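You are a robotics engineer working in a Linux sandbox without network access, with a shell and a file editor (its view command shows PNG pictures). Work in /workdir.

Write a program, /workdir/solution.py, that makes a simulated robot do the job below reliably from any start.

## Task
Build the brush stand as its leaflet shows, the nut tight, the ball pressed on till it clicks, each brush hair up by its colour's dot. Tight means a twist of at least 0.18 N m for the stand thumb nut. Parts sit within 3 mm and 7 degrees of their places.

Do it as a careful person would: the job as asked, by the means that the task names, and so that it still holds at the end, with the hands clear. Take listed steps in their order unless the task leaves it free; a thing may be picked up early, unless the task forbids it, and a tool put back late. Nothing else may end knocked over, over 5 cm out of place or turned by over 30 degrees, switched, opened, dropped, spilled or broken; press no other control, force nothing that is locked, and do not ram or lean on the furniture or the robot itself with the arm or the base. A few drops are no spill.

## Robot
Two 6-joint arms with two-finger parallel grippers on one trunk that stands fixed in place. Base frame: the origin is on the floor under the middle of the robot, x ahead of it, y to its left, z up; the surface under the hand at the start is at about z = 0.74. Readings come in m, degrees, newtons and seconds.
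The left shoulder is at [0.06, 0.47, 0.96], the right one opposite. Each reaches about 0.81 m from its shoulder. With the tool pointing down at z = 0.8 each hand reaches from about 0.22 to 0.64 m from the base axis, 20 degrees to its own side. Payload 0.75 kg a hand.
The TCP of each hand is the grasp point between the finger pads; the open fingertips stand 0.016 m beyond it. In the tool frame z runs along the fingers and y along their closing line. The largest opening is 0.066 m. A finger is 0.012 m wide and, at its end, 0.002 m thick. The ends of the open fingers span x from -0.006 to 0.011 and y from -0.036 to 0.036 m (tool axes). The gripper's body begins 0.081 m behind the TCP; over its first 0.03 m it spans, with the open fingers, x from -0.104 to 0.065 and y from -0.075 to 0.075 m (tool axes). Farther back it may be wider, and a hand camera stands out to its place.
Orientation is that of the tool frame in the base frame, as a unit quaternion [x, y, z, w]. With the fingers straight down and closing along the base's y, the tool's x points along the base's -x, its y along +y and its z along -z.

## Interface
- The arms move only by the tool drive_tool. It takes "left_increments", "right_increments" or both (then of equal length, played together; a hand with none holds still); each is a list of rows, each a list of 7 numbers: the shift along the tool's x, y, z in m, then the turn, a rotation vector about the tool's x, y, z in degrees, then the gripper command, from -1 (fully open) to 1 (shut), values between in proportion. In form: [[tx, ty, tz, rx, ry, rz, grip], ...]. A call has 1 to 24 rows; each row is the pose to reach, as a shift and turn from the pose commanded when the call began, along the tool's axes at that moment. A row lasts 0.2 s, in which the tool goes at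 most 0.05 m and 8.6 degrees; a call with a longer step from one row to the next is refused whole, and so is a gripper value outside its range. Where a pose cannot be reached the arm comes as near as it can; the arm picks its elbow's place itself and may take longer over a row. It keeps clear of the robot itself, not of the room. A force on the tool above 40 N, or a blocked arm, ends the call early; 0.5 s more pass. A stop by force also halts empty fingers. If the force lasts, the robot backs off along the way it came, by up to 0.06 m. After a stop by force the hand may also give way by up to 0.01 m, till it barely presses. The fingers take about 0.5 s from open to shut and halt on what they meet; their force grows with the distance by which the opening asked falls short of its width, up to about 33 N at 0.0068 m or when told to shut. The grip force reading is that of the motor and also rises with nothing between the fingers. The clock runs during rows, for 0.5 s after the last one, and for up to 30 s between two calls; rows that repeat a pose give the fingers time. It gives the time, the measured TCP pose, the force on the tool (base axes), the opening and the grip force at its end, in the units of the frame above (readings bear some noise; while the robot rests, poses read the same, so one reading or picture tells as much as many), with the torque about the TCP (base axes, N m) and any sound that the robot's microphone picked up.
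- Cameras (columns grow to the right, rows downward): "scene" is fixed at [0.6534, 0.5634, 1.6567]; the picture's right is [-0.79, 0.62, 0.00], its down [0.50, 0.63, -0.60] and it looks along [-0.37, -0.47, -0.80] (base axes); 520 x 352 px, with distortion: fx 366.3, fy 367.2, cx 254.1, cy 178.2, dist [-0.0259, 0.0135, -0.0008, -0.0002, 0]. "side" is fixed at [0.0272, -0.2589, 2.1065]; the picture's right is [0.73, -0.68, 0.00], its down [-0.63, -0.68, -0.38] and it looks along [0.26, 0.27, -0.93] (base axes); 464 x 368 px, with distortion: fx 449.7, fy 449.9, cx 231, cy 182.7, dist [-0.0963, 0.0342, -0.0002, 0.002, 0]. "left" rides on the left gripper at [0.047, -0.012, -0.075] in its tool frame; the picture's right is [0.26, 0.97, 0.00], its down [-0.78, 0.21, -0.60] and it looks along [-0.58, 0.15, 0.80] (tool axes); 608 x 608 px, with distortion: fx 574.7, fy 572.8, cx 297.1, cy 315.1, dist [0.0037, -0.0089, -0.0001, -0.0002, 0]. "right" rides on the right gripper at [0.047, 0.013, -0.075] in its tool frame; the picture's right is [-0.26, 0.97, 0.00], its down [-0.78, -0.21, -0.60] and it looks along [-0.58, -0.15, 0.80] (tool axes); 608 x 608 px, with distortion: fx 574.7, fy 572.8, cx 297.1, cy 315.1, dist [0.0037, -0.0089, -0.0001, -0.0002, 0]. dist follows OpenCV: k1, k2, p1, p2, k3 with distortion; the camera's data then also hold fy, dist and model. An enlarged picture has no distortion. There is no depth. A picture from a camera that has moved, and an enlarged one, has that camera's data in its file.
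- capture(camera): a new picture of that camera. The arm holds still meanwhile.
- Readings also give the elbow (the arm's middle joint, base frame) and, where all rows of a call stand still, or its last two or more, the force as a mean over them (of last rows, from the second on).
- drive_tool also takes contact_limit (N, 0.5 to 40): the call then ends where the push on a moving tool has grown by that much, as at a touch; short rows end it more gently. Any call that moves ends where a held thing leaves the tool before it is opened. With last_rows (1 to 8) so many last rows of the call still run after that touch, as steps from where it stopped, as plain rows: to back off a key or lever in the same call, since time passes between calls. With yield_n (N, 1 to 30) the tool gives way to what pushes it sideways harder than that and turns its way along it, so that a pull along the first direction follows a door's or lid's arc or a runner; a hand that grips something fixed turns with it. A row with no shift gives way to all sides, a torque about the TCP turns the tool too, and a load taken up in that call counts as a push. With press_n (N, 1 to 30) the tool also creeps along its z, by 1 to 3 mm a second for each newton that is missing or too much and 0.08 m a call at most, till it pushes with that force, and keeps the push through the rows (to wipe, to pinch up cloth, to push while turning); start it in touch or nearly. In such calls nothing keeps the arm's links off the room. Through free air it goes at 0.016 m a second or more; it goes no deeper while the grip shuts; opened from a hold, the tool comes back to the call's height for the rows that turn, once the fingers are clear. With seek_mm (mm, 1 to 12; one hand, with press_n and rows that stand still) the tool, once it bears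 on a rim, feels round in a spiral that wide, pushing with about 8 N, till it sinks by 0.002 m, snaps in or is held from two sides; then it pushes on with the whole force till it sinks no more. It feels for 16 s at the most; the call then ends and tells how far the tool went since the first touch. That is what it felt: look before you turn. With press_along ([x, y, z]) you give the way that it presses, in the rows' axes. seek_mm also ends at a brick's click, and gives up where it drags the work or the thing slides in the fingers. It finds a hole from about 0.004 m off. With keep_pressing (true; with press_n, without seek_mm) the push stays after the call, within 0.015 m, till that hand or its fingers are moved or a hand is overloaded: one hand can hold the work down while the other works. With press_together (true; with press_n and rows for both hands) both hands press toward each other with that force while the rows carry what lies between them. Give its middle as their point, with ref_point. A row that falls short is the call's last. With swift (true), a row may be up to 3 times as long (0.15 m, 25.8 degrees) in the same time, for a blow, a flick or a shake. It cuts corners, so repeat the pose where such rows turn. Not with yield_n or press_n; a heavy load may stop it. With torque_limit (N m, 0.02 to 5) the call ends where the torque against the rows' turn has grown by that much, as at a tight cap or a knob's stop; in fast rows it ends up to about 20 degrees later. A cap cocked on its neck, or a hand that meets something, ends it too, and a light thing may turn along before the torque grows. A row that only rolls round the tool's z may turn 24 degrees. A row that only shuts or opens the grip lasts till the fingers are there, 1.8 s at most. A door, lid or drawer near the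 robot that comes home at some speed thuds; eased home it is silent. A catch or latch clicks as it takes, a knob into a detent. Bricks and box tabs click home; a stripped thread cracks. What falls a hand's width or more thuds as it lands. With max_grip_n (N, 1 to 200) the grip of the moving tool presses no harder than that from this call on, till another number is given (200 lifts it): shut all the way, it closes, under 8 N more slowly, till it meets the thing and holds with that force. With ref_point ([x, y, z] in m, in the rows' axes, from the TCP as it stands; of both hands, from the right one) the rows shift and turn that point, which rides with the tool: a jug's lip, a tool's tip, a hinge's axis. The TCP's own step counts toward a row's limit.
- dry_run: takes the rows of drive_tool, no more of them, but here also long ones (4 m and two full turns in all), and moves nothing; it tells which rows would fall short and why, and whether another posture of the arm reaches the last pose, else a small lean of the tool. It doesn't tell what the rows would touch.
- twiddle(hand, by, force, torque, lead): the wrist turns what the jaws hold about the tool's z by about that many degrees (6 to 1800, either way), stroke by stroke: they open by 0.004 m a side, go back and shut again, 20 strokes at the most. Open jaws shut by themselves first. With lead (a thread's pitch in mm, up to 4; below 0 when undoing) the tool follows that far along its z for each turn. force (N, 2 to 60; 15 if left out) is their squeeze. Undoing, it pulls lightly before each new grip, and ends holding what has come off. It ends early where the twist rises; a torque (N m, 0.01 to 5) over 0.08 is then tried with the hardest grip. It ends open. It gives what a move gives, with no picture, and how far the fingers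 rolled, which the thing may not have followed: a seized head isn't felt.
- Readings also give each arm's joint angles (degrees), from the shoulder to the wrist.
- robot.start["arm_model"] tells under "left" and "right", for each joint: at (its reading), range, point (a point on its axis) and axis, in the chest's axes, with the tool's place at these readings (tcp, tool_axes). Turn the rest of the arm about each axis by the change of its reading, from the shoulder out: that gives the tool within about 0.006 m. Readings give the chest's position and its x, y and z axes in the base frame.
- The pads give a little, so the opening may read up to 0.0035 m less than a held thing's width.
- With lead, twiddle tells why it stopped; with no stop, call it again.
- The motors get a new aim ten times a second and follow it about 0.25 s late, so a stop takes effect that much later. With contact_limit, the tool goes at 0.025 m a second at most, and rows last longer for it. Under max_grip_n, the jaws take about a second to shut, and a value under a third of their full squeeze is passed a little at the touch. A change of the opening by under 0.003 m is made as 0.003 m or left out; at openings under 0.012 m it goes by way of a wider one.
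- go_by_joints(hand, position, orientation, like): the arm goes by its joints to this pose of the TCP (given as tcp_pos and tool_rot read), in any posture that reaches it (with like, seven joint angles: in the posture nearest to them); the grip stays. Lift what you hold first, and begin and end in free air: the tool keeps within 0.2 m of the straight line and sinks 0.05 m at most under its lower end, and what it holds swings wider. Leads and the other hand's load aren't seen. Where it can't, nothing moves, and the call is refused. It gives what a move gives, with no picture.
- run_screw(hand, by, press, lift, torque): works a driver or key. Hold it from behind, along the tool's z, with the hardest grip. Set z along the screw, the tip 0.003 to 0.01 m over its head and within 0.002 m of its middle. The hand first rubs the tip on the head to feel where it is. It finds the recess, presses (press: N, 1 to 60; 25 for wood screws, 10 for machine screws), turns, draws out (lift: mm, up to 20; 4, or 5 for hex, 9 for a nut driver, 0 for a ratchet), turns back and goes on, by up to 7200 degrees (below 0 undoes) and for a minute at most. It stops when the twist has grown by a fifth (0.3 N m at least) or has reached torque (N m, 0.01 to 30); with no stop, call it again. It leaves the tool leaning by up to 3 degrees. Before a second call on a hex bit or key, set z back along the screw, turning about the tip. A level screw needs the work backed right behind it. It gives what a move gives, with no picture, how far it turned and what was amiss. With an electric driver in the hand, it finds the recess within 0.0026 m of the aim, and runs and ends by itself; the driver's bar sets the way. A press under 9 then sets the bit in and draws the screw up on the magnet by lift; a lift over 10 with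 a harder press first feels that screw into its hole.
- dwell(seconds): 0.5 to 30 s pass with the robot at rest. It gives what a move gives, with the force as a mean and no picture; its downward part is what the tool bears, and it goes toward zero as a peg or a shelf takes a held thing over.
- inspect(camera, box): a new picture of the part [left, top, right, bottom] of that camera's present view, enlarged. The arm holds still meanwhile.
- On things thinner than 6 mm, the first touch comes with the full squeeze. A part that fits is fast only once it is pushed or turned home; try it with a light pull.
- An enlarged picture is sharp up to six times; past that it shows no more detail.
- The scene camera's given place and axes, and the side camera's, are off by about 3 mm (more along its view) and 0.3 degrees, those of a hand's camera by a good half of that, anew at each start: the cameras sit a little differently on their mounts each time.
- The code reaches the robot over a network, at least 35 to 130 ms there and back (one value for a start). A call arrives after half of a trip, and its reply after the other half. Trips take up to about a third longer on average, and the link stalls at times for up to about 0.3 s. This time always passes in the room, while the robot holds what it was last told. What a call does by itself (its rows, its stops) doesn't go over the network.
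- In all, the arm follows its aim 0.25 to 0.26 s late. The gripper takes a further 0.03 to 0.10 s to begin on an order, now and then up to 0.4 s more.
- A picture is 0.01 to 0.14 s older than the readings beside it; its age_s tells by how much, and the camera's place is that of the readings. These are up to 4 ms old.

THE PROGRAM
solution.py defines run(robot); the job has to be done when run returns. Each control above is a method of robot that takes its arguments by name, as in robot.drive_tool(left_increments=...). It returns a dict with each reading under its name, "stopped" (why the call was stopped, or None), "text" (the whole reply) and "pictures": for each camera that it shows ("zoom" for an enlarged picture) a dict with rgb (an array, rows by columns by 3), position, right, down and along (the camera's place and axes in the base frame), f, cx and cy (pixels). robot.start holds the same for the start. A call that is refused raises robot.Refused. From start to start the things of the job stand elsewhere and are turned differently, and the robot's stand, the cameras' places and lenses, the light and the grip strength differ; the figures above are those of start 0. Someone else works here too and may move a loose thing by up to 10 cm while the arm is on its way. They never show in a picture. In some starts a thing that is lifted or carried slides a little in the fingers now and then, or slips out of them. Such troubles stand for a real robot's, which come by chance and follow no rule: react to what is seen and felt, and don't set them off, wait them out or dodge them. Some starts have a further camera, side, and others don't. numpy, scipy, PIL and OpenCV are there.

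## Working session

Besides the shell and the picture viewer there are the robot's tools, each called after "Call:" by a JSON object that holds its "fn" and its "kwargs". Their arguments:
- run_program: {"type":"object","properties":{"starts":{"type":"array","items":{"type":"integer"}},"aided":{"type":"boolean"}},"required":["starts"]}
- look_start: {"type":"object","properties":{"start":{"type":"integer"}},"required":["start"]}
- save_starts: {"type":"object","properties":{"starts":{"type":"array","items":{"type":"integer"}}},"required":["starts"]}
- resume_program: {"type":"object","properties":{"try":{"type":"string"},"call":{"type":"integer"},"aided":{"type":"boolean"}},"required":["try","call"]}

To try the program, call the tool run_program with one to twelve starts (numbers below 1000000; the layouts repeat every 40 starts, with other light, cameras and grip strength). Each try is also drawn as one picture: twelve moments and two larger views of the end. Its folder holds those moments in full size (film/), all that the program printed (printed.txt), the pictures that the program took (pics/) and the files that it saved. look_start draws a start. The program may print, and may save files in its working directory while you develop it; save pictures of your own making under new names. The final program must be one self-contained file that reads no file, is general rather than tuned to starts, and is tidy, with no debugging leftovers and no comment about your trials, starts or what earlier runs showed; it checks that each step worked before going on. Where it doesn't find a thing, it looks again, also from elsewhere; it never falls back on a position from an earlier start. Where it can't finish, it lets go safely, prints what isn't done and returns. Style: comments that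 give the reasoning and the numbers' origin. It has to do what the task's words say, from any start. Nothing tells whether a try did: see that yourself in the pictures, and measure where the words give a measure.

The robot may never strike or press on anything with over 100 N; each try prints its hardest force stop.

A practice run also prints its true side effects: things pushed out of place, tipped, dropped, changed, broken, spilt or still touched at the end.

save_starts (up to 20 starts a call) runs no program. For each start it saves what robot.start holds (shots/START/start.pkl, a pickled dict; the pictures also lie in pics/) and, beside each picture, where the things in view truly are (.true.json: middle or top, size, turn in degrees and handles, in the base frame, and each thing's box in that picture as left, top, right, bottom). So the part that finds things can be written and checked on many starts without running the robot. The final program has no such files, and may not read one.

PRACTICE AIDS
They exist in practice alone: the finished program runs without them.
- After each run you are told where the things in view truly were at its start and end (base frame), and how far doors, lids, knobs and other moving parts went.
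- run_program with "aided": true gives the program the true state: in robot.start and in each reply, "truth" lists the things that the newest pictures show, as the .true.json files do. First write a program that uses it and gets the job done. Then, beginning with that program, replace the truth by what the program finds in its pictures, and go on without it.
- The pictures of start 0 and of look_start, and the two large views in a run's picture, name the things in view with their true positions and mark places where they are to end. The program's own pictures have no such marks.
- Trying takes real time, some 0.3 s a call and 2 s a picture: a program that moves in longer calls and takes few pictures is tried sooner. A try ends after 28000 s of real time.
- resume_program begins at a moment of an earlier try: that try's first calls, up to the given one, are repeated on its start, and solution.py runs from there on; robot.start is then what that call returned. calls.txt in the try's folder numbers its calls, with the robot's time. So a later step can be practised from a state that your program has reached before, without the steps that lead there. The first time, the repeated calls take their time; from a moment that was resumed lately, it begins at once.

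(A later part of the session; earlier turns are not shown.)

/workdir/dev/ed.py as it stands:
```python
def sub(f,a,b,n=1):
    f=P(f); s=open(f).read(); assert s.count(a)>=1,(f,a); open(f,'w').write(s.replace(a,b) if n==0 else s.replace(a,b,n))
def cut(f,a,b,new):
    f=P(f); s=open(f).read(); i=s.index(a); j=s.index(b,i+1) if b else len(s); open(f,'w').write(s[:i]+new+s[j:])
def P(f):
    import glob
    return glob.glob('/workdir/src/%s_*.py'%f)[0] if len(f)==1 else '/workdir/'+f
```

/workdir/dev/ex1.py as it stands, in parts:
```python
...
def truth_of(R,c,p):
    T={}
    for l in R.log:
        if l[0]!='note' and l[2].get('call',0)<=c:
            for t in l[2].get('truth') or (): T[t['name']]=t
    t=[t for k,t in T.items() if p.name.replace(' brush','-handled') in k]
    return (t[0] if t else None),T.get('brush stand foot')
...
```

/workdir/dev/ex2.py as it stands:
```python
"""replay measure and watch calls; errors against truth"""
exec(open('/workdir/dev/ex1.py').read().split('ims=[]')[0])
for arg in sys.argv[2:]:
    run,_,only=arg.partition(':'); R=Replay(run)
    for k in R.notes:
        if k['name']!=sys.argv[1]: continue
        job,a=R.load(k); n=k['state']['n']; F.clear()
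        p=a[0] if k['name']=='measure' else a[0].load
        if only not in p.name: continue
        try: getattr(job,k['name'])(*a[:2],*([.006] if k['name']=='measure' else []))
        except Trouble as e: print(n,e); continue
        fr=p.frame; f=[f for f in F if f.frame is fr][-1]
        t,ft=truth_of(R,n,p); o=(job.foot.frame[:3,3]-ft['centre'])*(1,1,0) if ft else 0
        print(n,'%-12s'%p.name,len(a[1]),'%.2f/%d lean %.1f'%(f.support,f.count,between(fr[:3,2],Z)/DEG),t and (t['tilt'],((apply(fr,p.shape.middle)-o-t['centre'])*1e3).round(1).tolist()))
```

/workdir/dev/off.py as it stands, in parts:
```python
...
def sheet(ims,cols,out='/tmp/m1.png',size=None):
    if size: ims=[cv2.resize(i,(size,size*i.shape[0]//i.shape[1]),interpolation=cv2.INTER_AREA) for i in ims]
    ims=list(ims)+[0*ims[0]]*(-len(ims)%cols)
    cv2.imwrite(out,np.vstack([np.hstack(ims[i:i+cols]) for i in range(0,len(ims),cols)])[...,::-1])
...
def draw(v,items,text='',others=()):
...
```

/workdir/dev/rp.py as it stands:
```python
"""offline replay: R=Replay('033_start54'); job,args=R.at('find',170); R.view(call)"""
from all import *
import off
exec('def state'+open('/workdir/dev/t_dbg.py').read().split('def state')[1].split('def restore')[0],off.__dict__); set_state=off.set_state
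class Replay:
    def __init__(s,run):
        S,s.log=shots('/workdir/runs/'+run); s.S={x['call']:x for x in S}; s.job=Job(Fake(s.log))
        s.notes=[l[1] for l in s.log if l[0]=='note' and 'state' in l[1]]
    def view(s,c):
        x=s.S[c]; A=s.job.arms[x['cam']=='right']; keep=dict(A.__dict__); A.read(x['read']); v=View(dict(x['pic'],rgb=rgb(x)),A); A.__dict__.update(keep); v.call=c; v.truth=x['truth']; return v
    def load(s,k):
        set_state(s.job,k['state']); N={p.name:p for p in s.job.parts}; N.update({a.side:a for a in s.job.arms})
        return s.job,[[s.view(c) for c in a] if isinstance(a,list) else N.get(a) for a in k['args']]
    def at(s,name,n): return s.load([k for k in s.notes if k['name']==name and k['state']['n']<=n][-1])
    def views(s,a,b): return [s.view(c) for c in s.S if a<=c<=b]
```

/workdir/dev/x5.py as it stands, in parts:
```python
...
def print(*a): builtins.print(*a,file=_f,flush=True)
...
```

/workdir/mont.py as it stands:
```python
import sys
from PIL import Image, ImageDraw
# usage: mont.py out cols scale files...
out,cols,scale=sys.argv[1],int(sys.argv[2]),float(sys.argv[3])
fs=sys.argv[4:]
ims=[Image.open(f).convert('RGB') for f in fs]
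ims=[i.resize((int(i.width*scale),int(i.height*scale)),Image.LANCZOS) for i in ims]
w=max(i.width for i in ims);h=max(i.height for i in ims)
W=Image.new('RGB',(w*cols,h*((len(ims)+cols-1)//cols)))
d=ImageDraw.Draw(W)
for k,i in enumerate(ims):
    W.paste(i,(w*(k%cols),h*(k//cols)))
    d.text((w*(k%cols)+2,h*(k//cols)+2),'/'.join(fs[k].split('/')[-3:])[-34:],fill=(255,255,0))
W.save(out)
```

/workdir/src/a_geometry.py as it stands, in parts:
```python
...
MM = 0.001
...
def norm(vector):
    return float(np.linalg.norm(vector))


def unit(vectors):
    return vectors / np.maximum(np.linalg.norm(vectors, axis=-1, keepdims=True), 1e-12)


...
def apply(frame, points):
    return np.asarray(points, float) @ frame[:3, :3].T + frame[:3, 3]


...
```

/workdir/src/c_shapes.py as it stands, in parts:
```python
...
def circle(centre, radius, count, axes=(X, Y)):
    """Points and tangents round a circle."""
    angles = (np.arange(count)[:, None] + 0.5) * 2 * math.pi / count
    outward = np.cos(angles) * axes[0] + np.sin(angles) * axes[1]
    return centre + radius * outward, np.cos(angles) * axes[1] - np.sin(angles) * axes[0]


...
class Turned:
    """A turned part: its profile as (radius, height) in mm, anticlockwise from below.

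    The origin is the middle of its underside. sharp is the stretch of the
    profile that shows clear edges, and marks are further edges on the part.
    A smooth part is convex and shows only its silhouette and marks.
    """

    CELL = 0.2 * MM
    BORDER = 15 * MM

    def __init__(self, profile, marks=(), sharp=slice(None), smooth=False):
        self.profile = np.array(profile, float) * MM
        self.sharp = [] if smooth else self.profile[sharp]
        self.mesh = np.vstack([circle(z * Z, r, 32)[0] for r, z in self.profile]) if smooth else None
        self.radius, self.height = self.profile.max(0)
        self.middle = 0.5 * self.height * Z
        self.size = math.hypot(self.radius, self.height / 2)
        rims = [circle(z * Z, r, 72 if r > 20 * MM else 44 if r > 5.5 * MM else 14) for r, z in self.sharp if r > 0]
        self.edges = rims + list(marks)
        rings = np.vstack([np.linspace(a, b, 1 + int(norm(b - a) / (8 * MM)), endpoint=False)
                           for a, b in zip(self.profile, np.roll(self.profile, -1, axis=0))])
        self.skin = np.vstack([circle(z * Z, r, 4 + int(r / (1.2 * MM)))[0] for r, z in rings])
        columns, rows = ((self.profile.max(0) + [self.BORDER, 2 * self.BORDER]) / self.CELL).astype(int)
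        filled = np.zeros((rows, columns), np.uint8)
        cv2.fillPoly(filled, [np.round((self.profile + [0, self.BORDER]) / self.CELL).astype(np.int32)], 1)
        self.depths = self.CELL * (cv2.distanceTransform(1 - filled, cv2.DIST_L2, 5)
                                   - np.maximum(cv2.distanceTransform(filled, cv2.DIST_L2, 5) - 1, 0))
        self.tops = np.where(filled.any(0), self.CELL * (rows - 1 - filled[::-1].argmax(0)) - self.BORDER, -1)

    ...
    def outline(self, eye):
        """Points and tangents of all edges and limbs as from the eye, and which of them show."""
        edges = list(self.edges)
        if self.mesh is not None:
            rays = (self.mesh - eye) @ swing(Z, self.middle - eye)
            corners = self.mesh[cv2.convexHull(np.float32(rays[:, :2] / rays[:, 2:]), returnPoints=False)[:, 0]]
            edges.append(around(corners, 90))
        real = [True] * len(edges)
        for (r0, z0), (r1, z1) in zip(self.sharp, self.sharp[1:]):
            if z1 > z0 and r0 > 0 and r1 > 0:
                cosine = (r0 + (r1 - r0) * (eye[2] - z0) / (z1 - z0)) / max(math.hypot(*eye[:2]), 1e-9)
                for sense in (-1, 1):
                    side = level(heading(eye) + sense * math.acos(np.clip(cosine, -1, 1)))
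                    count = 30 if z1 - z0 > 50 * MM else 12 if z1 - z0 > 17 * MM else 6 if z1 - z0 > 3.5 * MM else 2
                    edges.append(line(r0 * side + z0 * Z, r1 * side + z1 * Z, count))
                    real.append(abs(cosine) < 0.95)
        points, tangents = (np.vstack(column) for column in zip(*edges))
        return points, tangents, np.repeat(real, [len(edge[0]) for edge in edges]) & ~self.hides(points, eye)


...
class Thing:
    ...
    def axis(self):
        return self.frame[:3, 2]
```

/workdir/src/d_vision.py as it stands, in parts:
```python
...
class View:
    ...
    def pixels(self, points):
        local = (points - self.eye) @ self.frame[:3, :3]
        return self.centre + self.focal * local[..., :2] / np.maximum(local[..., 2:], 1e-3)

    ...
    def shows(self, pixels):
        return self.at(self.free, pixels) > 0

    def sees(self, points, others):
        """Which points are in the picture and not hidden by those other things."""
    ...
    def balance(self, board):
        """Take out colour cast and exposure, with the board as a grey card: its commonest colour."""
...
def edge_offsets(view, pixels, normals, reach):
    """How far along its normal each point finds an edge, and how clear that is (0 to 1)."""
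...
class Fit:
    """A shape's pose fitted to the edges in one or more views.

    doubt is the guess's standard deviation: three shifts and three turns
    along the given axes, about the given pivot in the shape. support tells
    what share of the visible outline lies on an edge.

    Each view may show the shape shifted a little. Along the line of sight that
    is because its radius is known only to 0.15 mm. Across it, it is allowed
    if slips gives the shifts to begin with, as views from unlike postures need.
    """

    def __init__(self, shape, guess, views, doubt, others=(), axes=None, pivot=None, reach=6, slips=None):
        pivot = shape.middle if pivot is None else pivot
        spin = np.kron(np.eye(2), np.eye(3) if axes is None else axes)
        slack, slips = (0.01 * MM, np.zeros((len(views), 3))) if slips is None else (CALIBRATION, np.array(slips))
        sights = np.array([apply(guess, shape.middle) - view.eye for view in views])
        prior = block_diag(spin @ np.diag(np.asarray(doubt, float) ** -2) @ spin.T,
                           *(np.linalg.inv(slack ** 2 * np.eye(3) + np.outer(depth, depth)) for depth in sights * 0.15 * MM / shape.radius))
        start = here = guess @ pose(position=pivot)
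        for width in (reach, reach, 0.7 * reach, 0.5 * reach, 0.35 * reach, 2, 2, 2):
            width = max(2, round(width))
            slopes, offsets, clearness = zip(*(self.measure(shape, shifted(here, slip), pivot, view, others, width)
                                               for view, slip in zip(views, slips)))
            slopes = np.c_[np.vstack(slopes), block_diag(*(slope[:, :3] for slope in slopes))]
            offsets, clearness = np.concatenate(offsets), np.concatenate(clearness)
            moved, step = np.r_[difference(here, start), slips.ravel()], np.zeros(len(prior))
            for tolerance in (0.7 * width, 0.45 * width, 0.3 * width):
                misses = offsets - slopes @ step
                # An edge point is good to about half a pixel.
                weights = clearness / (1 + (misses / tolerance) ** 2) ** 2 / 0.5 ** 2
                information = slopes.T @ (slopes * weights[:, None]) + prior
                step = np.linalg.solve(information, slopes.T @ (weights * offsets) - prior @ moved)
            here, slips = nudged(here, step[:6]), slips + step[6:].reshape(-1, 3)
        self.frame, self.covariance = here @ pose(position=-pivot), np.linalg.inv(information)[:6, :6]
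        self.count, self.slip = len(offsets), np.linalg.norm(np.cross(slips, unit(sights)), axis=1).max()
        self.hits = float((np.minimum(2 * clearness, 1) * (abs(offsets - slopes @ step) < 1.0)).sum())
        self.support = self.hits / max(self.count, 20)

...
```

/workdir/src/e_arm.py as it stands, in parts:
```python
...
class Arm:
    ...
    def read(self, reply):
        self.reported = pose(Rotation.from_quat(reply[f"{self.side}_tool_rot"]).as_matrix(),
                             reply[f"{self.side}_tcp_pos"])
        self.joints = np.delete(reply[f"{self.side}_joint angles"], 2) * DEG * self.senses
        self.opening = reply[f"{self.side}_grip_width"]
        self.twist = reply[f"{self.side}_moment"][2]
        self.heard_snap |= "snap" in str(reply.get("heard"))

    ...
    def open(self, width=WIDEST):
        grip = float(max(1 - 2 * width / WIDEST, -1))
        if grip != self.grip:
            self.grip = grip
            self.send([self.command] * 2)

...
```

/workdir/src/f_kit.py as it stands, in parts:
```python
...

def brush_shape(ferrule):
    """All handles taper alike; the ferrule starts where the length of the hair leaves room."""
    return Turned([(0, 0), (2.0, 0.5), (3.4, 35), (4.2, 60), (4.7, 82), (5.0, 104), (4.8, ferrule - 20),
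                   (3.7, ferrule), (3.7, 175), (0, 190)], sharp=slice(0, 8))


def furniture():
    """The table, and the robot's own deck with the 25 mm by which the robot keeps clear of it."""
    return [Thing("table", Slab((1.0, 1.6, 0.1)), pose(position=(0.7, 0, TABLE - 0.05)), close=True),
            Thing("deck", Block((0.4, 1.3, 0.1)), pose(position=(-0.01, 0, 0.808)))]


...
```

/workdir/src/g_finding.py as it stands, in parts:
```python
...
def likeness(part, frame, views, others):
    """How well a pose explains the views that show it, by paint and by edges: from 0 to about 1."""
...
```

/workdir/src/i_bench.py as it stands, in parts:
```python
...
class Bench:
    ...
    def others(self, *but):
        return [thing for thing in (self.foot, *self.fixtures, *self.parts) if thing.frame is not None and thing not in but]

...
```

View /tmp/m1.png

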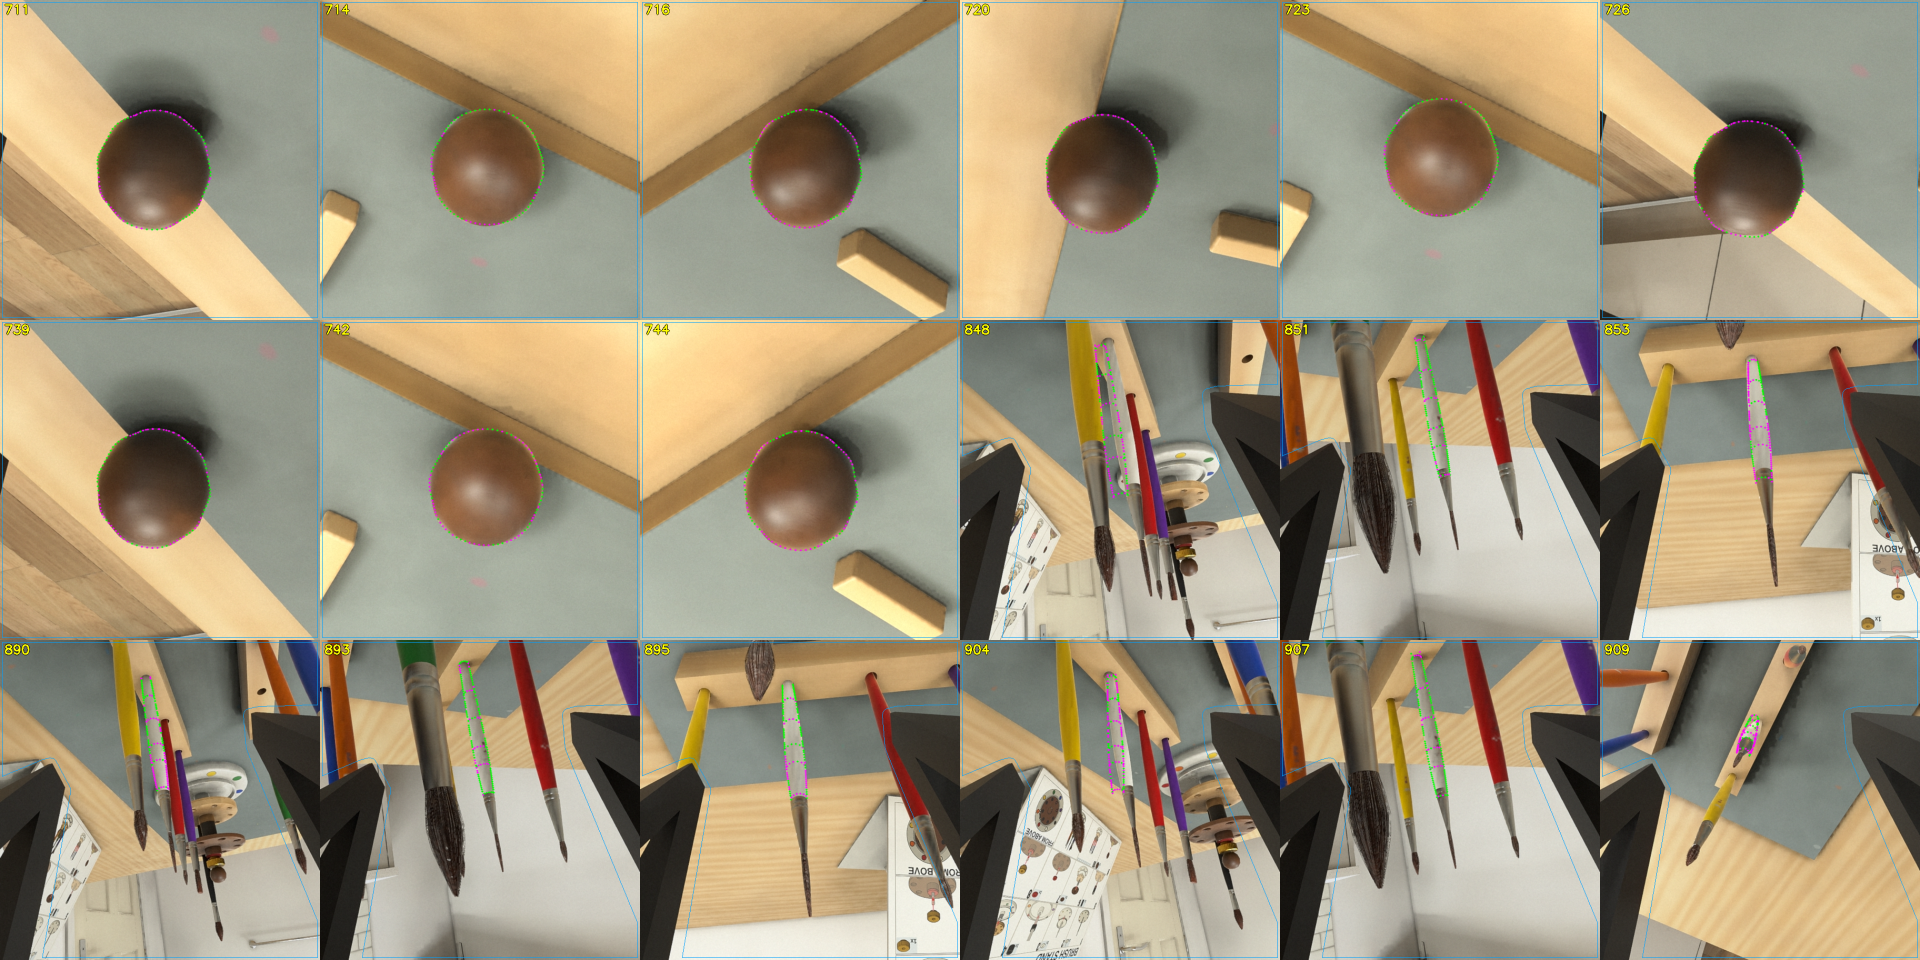

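```bash
cd /workdir && cat > dev/br1.py <<'EOF'
exec(open('/workdir/dev/ex1.py').read().split('ims=[]')[0])
R=Replay('035_start3'); H=np.arange(5,180,7.5); out={}
def profile(v,fr):
    res=[]
    for h in H:
        c=apply(fr,h*MM*Z); side=unit(np.cross(fr[:3,2],c-v.eye)); r0=np.interp(h,[0,35,60,82,104,125,145,175],[2,3.4,4.2,4.7,5,4.7,3.7,2.5])*MM
        P=np.array([c+side*r0,c-side*r0]); px=v.pixels(P)
        if not v.sees(P,O).all(): res.append(np.nan); continue
        n=unit(px[0]-px[1]); s=norm(px[0]-px[1])/(2*r0)
        o,cl=edge_offsets(v,px,np.array([n,-n]),max(3,int(s*.0012)))
        res.append((r0+o.sum()/2/s)*1e3 if cl.min()>.45 else np.nan)
    return res
for k in R.notes:
    if k['name'] not in('watch','measure'): continue
    job,a=R.load(k); p=a[0] if k['name']=='measure' else a[0].load
    if not p.slender or a[1][0].arm is a[1][-1].arm: continue
    getattr(job,k['name'])(*a[:2],*([.006] if k['name']=='measure' else [])); O=job.others(p)
    for v in a[1]:
        out.setdefault(p.name,[]).append(profile(v,p.frame))
        for q in job.brushes:
            if q.fitted and q is not p: O=job.others(q); out[q.name].append(profile(v,q.frame))
        O=job.others(p)
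import warnings; warnings.simplefilter('ignore')
print('      ',' '.join('%4.0f'%h for h in H))
for n,x in out.items(): print('%-6s'%n[:6],' '.join('%4.2f'%r if r==r else '  - ' for r in np.nanmedian(x,0)))
print('all   ',' '.join('%4.2f'%r for r in np.nanmedian(np.vstack(list(out.values())),0)))
EOF
./py dev/br1.py
```

```text
          5   12   20   28   35   42   50   58   65   72   80   88   95  102  110  118  125  132  140  148  155  162  170  178
black  2.35 2.37 2.73 2.94 3.14 3.52 3.79 4.10 4.13 4.40 4.60 4.77 4.86 4.97 4.99 4.79 4.47 4.00 3.80 3.90 3.63 3.29 2.78 2.61
purple 2.51 2.36 2.69 3.00 3.32 3.49 3.80 4.03 4.26 4.53 4.64 4.80 4.91 5.00 5.11 5.08 4.85 4.50 3.98 3.67 3.58 3.36 2.76 2.79
red br 2.23 2.56 2.81 3.02 3.22 3.43 3.66 3.87 4.08 4.30 4.51 4.70 4.78 4.84 4.85 4.96 4.92 4.73 4.34 3.97 3.74 3.25 2.41 1.98
blue b 2.66 2.89 2.88 3.09 3.55 3.80 3.93 4.16 4.37 4.60 4.81 4.93 5.02 4.92 4.92 5.01 4.69 4.52 4.15 3.95 3.60 3.22 2.70 2.39
orange 2.40 2.60 2.82 3.14 3.38 3.45 3.66 3.88 4.09 4.35 4.61 4.79 4.79 4.92 4.96 4.94 4.85 4.57 4.17 3.86 3.52 2.94 2.18 1.79
green  2.32 2.59 2.79 3.02 3.15 3.38 3.75 3.95 4.30 4.52 4.78 4.71 4.88 5.06 5.00 4.81 4.84 4.23 4.02 3.83 3.55 3.13 2.62 2.45
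yellow 2.44 2.57 2.87 3.05 3.26 3.63 3.83 3.90 4.16 4.38 4.60 4.73 4.87 4.96 4.96 4.93 4.75 4.51 3.99 3.75 3.47 2.93 2.35 2.54
all    2.39 2.49 2.74 3.03 3.28 3.51 3.76 3.95 4.24 4.48 4.65 4.79 4.87 4.96 5.00 4.96 4.74 4.41 3.99 3.89 3.59 3.25 2.67 2.47
```

```bash
cd /workdir && cat > /tmp/e1.py <<'EOF'
from ed import *
sub('c','''        rims = [circle(z * Z, r, 72 if r > 20 * MM else 44 if r > 5.5 * MM else 14) for r, z in self.sharp if r > 0]
        self.edges = rims + list(marks)
''','''        self.edges = list(marks) + [circle(z * Z, r, 72 if r > 20 * MM else 44 if r > 5.5 * MM else 14)
                                    for r, z in self.sharp if r > 0 and rims]
''')
sub('c','marks=(), sharp=slice(None), smooth=False):','marks=(), sharp=slice(None), rims=True, smooth=False):')
sub('c','''    profile that shows clear edges, and marks are further edges on the part.
    A smooth part is convex and shows only its silhouette and marks.''','''    profile that shows clear limbs and, unless told otherwise, a rim at each
    corner; marks are further edges on the part. A smooth part is convex and
    shows only its silhouette and marks.''')
cut('f','def brush_shape','def furniture','''def brush_shape(ferrule):
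    """All handles swell alike over their length, which ends where the ferrule begins."""
    handle = [(radius, share * ferrule) for radius, share in
              ((2.2, 0.003), (3.25, 0.25), (4.4, 0.5), (4.8, 0.62), (5.0, 0.76), (4.85, 0.86), (4.45, 0.93), (3.8, 1))]
    return Turned([(0, 0), *handle, (3.7, 175), (0, 190)], [circle(ferrule * MM * Z, 3.8 * MM, 20)], slice(0, 9), rims=False)


''')
sub('c','count = 30 if z1 - z0 > 50 * MM else 12 if z1 - z0 > 17 * MM else 6 if z1 - z0 > 3.5 * MM else 2','count = 12 if z1 - z0 > 17 * MM else 6 if z1 - z0 > 3.5 * MM else 2')
EOF
./py /tmp/e1.py
cat >> dev/ex2.py <<'EOF'
        IM.append(draw(a[1][-1],[(p.shape,fr)],str(n),job.others(p)))
sheet(IM[-12:],4,size=450)
EOF
sed -i 's/^for arg in sys.argv\[2:\]:/IM=[]\n&/' dev/ex2.py
./py dev/ex2.py measure 035_start3:brush
```

```text
807 black brush  1 0.96/72 lean 0.9 (179, [1.7, 0.3, 0.3])
810 black brush  2 0.98/148 lean 0.7 (179, [2.5, -0.0, -0.3])
838 black brush  2 0.94/160 lean 0.1 (180, [-0.4, 0.4, 1.3])
843 white brush  1 0.90/72 lean 0.8 (180, [1.9, -0.5, -0.2])
857 white brush  1 0.85/72 lean 0.6 (180, [2.4, -0.8, 0.1])
899 white brush  1 0.84/70 lean 0.4 (180, [2.0, -0.4, -0.3])
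930 white brush  1 0.88/72 lean 0.6 (180, [1.7, -0.4, -0.2])
944 white brush  1 0.89/73 lean 3.0 (180, [0.8, 0.4, 0.8])
958 white brush  1 0.86/71 lean 3.0 (180, [2.6, -1.0, 2.2])
964 purple brush 1 0.94/81 lean 1.1 (178, [1.1, -0.6, 0.1])
967 purple brush 2 0.89/171 lean 1.4 (178, [0.9, 0.2, 0.4])
993 purple brush 2 0.92/181 lean 0.2 (180, [-0.4, -0.1, 0.2])
997 red brush    1 0.96/96 lean 0.9 (178, [1.8, -0.2, -0.0])
1000 red brush    2 0.97/196 lean 1.0 (178, [0.5, 1.7, 1.9])
1025 red brush    2 0.98/199 lean 0.1 (180, [0.1, 1.0, -0.0])
1030 blue brush   1 0.99/85 lean 1.4 (178, [1.1, 0.9, 0.1])
1033 blue brush   2 0.98/180 lean 1.3 (178, [1.9, -2.4, 2.1])
1060 blue brush   2 0.88/195 lean 0.2 (180, [-0.6, 0.3, 0.8])
1065 orange brush 1 0.90/87 lean 2.4 (178, [2.0, -0.3, -0.1])
1068 orange brush 2 0.96/183 lean 1.3 (178, [4.4, -2.0, -1.6])
1093 orange brush 2 0.93/172 lean 1.4 (179, [-0.2, 0.6, -0.7])
1098 green brush  1 0.97/74 lean 2.7 (178, [-0.3, 0.8, 0.5])
1101 green brush  2 0.88/154 lean 2.1 (178, [1.9, -4.1, 3.2])
1129 green brush  2 0.90/172 lean 0.2 (180, [-0.5, 0.2, -1.2])
1135 yellow brush 1 0.99/73 lean 0.3 (180, [1.1, 0.8, -0.2])
1138 yellow brush 2 0.99/158 lean 0.1 (180, [6.0, 1.2, -0.2])
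1163 yellow brush 2 0.97/159 lean 0.2 (180, [-0.3, 0.4, -0.4])
```

View /tmp/m1.png

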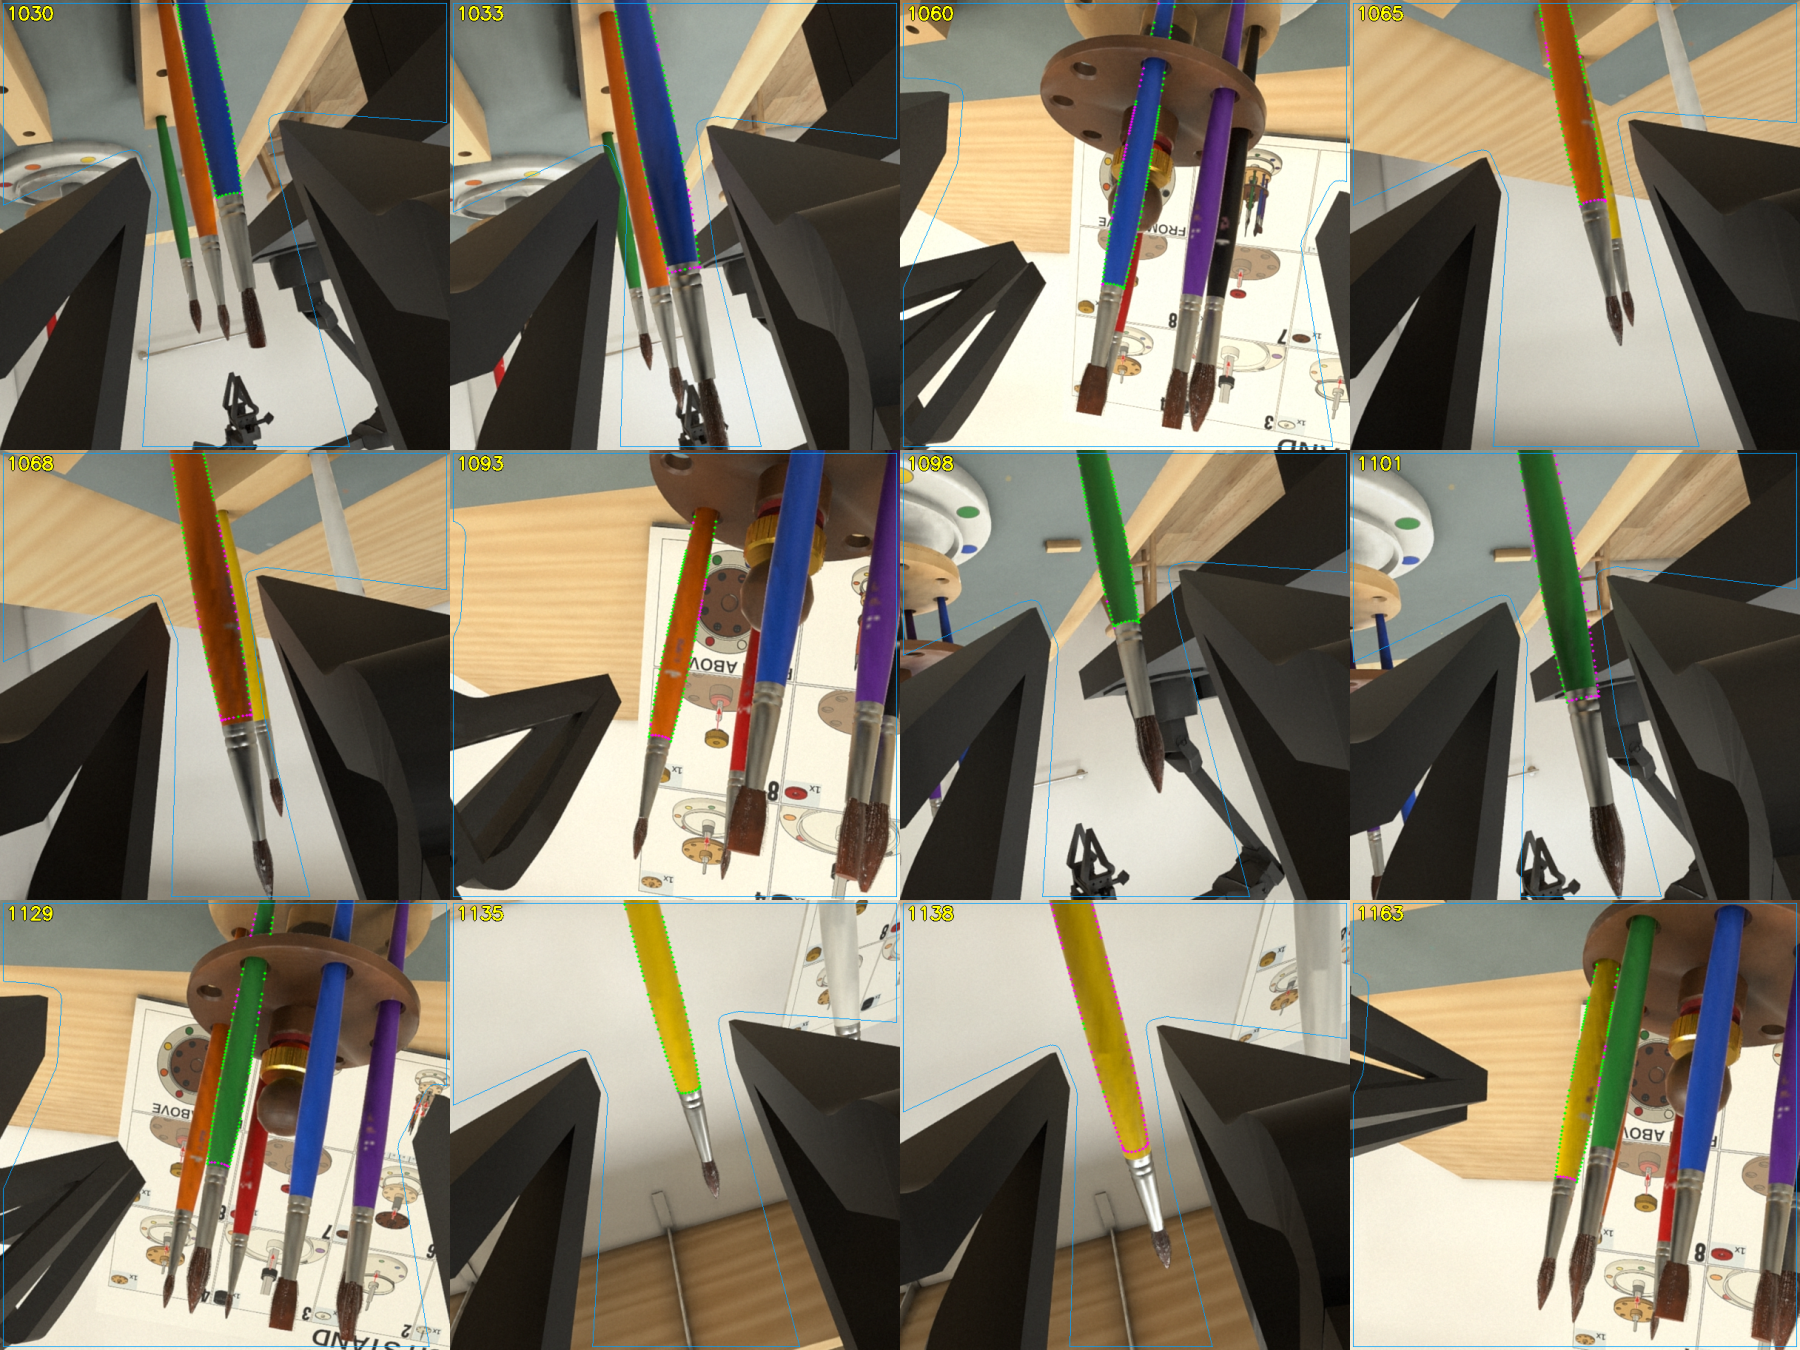

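```bash
cd /workdir && cat > /tmp/e1.py <<'EOF'
from ed import *
sub('d','(0.01 * MM, np.zeros','(0.2 * MM, np.zeros')
sub('d','''    is because its radius is known only to 0.15 mm. Across it, it is allowed
    if slips gives the shifts to begin with, as views from unlike postures need.''','''    is because its radius is known only to 0.15 mm. Across it, the readings
    allow 0.2 mm; views from unlike postures need more, and slips to begin with.''')
EOF
./py /tmp/e1.py; ./py dev/ex2.py measure 035_start3 | awk '{printf "%s | ", $0; if (NR%2==0) print ""}'; python mont.py /tmp/m1.png 3 0.6 $(ls runs/035_start42/dbg_01[1-7]*confirm*) 
```

```text
77 drip dish    1 0.73/281 lean 0.0 (0, [-0.5, -1.3, -0.6]) | 80 drip dish    2 0.75/480 lean 0.0 (0, [-0.5, -1.3, -0.6]) | 
111 drip dish    1 0.68/253 lean 0.1 (0, [-0.2, -0.5, -0.1]) | 123 short sleeve 1 0.94/124 lean 0.0 (0, [-1.0, -0.5, -0.6]) | 
126 short sleeve 2 0.96/247 lean 0.1 (0, [-0.7, -0.3, -0.8]) | 156 short sleeve 1 0.93/85 lean 0.2 (0, [0.4, 0.1, -0.2]) | 
169 socket disc  1 0.75/239 lean 0.2 (0, [-1.4, -1.4, 0.0]) | 172 socket disc  2 0.76/456 lean 0.2 (0, [-1.5, -1.3, -0.0]) | 
240 socket disc  1 0.76/215 lean 0.1 (0, [-0.5, -0.4, 0.2]) | 252 long sleeve  1 0.76/118 lean 89.6 (90, [-0.5, 0.2, -0.7]) | 
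255 long sleeve  2 0.75/255 lean 89.6 (90, [-0.3, 0.1, -1.0]) | 268 long sleeve  1 0.79/135 lean 0.1 (180, [-1.2, -0.1, -0.6]) | 
280 long sleeve  1 0.67/112 lean 0.0 (180, [-1.1, -0.1, -1.2]) | 283 long sleeve  2 0.65/270 lean 1.3 (180, [-0.8, -0.1, -0.8]) | 
309 long sleeve  1 0.62/96 lean 0.6 (180, [-0.3, 0.1, -0.5]) | 322 guide disc   1 0.70/287 lean 0.2 (0, [-1.2, -0.3, -0.6]) | 
325 guide disc   2 0.68/540 lean 0.1 (0, [-1.4, -0.3, -0.5]) | 349 guide disc   1 0.66/262 lean 0.3 (0, [0.3, -0.7, -0.2]) | 
392 washer       1 0.98/90 lean 0.0 (0, [1.2, -0.8, -1.0]) | 395 washer       2 0.97/179 lean 0.1 (0, [0.2, -0.9, 0.0]) | 
414 washer       1 0.88/69 lean 0.5 (0, [-0.6, 0.4, 1.1]) | 428 thumb nut    1 0.96/140 lean 0.3 (0, [-1.0, -0.0, 1.4]) | 
431 thumb nut    2 0.93/272 lean 0.4 (0, [-0.2, -0.6, 0.1]) | 454 thumb nut    1 0.89/136 lean 0.2 (0, [0.1, -0.4, 0.1]) | 
465 thumb nut    1 0.87/135 lean 0.0 (0, [0.1, -0.2, 0.0]) | 468 thumb nut    2 0.87/262 lean 0.2 (0, [-0.1, -0.1, 0.3]) | 
475 thumb nut    1 0.87/124 lean 0.3 (0, [-0.5, -0.8, 0.2]) | 481 thumb nut    1 0.85/123 lean 0.3 (0, [-0.4, -0.8, -0.1]) | 
487 thumb nut    1 0.86/124 lean 0.3 (0, [-0.6, -0.8, 0.8]) | 493 thumb nut    1 0.88/123 lean 0.3 (0, [-0.5, -0.8, 0.4]) | 
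499 thumb nut    1 0.85/124 lean 0.3 (0, [-0.7, -0.5, 0.3]) | 505 thumb nut    1 0.88/124 lean 0.3 (0, [-0.6, -0.5, -0.1]) | 
511 thumb nut    1 0.84/124 lean 0.3 (0, [-0.5, -0.6, -0.3]) | 517 thumb nut    1 0.88/122 lean 0.4 (0, [-0.8, -0.7, 0.6]) | 
523 thumb nut    1 0.90/122 lean 0.4 (0, [-1.0, -0.6, 0.3]) | 529 thumb nut    1 0.85/122 lean 0.4 (0, [-0.7, -0.3, 0.1]) | 
535 thumb nut    1 0.86/122 lean 0.5 (0, [-0.8, -0.3, -0.1]) | 541 thumb nut    1 0.84/119 lean 0.5 (0, [-0.9, -0.4, 0.5]) | 
547 thumb nut    1 0.90/122 lean 0.4 (0, [-1.0, -0.4, 0.3]) | 553 thumb nut    1 0.88/121 lean 0.5 (0, [-1.3, -0.2, 0.2]) | 
559 thumb nut    1 0.92/121 lean 0.5 (0, [-1.0, -0.3, -0.2]) | 565 thumb nut    1 0.85/121 lean 0.5 (0, [-1.1, -0.3, 0.7]) | 
571 thumb nut    1 0.88/122 lean 0.4 (0, [-1.4, -0.4, 0.4]) | 577 thumb nut    1 0.90/122 lean 0.4 (0, [-1.4, -0.1, -0.0]) | 
583 thumb nut    1 0.91/120 lean 0.5 (0, [-1.4, -0.1, 0.0]) | 747 ball         1 0.90/94 lean 0.1 None | 
750 ball         2 0.90/191 lean 0.2 None | 771 ball         1 0.84/95 lean 0.5 None | 
784 ball         1 0.85/68 lean 0.0 None | 807 black brush  1 0.96/72 lean 0.9 (179, [1.7, 0.3, 0.3]) | 
810 black brush  2 0.98/148 lean 0.7 (179, [0.9, 0.7, 0.7]) | 838 black brush  2 0.95/160 lean 0.1 (180, [-0.3, 0.3, 1.3]) | 
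843 white brush  1 0.90/72 lean 0.8 (180, [1.9, -0.5, -0.2]) | 857 white brush  1 0.85/72 lean 0.6 (180, [2.4, -0.8, 0.1]) | 
899 white brush  1 0.84/70 lean 0.4 (180, [2.0, -0.4, -0.3]) | 930 white brush  1 0.88/72 lean 0.6 (180, [1.7, -0.4, -0.2]) | 
944 white brush  1 0.89/73 lean 3.0 (180, [0.8, 0.4, 0.8]) | 958 white brush  1 0.86/71 lean 3.0 (180, [2.6, -1.0, 2.2]) | 
964 purple brush 1 0.94/81 lean 1.1 (178, [1.1, -0.6, 0.1]) | 967 purple brush 2 0.90/171 lean 0.9 (178, [1.0, -0.2, 0.1]) | 
993 purple brush 2 0.94/181 lean 0.2 (180, [-0.4, -0.0, 0.1]) | 997 red brush    1 0.96/96 lean 0.9 (178, [1.8, -0.2, -0.0]) | 
1000 red brush    2 0.97/196 lean 0.8 (178, [1.6, 0.0, 0.2]) | 1025 red brush    2 0.99/199 lean 0.1 (180, [0.1, 1.0, 0.0]) | 
1030 blue brush   1 0.99/85 lean 1.4 (178, [1.1, 0.9, 0.1]) | 1033 blue brush   2 0.98/181 lean 1.3 (178, [1.4, -0.2, 0.9]) | 
1060 blue brush   2 0.73/194 lean 0.6 (180, [-0.1, -0.5, -2.4]) | 1065 orange brush 1 0.90/87 lean 2.4 (178, [1.9, -0.3, -0.1]) | 
1068 orange brush 2 0.96/183 lean 1.3 (178, [2.8, -0.8, -0.4]) | 1093 orange brush 2 0.92/170 lean 1.4 (179, [-0.3, 0.6, -0.6]) | 
1098 green brush  1 0.97/74 lean 2.7 (178, [-0.3, 0.8, 0.5]) | 1101 green brush  2 0.95/154 lean 3.0 (178, [0.1, 0.3, 0.9]) | 
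1129 green brush  2 0.71/170 lean 2.1 (180, [3.4, -0.9, -2.7]) | 1135 yellow brush 1 0.99/73 lean 0.3 (180, [1.1, 0.8, -0.2]) | 
1138 yellow brush 2 0.99/158 lean 0.6 (180, [1.1, 0.9, -0.2]) | 1163 yellow brush 2 0.94/159 lean 0.2 (180, [-0.2, 0.3, -0.4]) | 
```

View /tmp/m1.png

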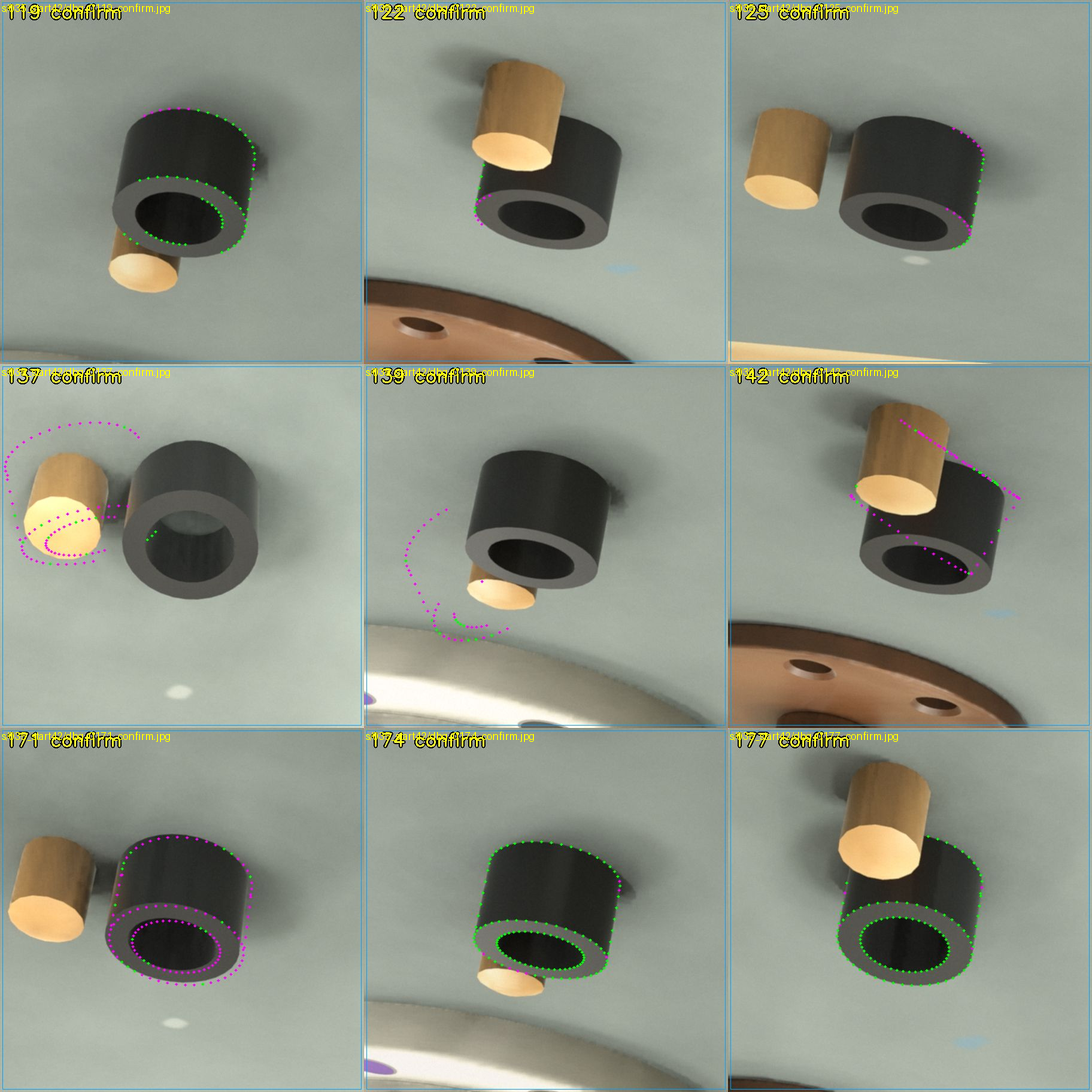

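```bash
cd /workdir && cat > /tmp/t.py <<'EOF'
exec(open('/workdir/dev/ex1.py').read().split('ims=[]')[0])
R=Replay('035_start42'); job,a=R.at('confirm',117)
for p in job.stack: print(p.name,p.middle,p.axis.round(2),truth_of(R,70,p)[0] and truth_of(R,70,p)[0]['centre'])
print(job.board[:3,3],[ (t.name,t.frame[:3,3]) for t in job.fixtures])
V=R.views(0,68)
for v in V: v.balance(job.board)
p=job.stack[3]; t=truth_of(R,70,p)[0]; c=np.array(t['centre'])
print(likeness(p,p.frame,V,job.others(p,job.stack[1])))
VV=[v for v in V if v.shows(v.pixels(c))]
sheet([draw(v,[(p.shape,p.frame)],str(v.call)) for v in VV[:6]],3,size=450)
EOF
./py /tmp/t.py
```

```text
drip dish [0.4683 0.1149 0.774 ] [0. 0. 1.] [0.349, 0.284, 0.76]
short sleeve [0.4881 0.2713 0.7588] [-0.    0.01  1.  ] [0.494, 0.26, 0.759]
socket disc [0.4223 0.4795 0.7627] [-0.01 -0.    1.  ] [0.431, 0.467, 0.763]
long sleeve [0.4835 0.2688 0.7567] [0.07 0.05 1.  ] [0.246, 0.091, 0.751]
guide disc [0.5702 0.3673 0.7608] [-0.01  0.    1.  ] [0.578, 0.354, 0.761]
washer [0.3279 0.1586 0.7611] [-0.  0.  1.] [0.332, 0.15, 0.761]
thumb nut [0.3286 0.0936 0.7583] [0.01 0.01 1.  ] [0.331, 0.085, 0.759]
ball [0.6361 0.1475 0.7538] [-0.12  0.15  0.98] None
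[0.4408 0.1146 0.752 ] [('table', array([0.7 , 0.  , 0.69])), ('deck', array([-0.01 ,  0.   ,  0.808])), ('far rack', array([ 0.4732, -0.1411,  0.7695])), ('near rack', array([ 0.3832, -0.1419,  0.7695])), ("washer's rest", array([0.3304, 0.1586, 0.756 ])), ('peg', array([0.4846, 0.25  , 0.758 ])), ('board', array([0.4408, 0.1146, 0.732 ])), ('leaflet', array([0.7591, 0.1773, 0.8559]))]
0.9898218663489051
```

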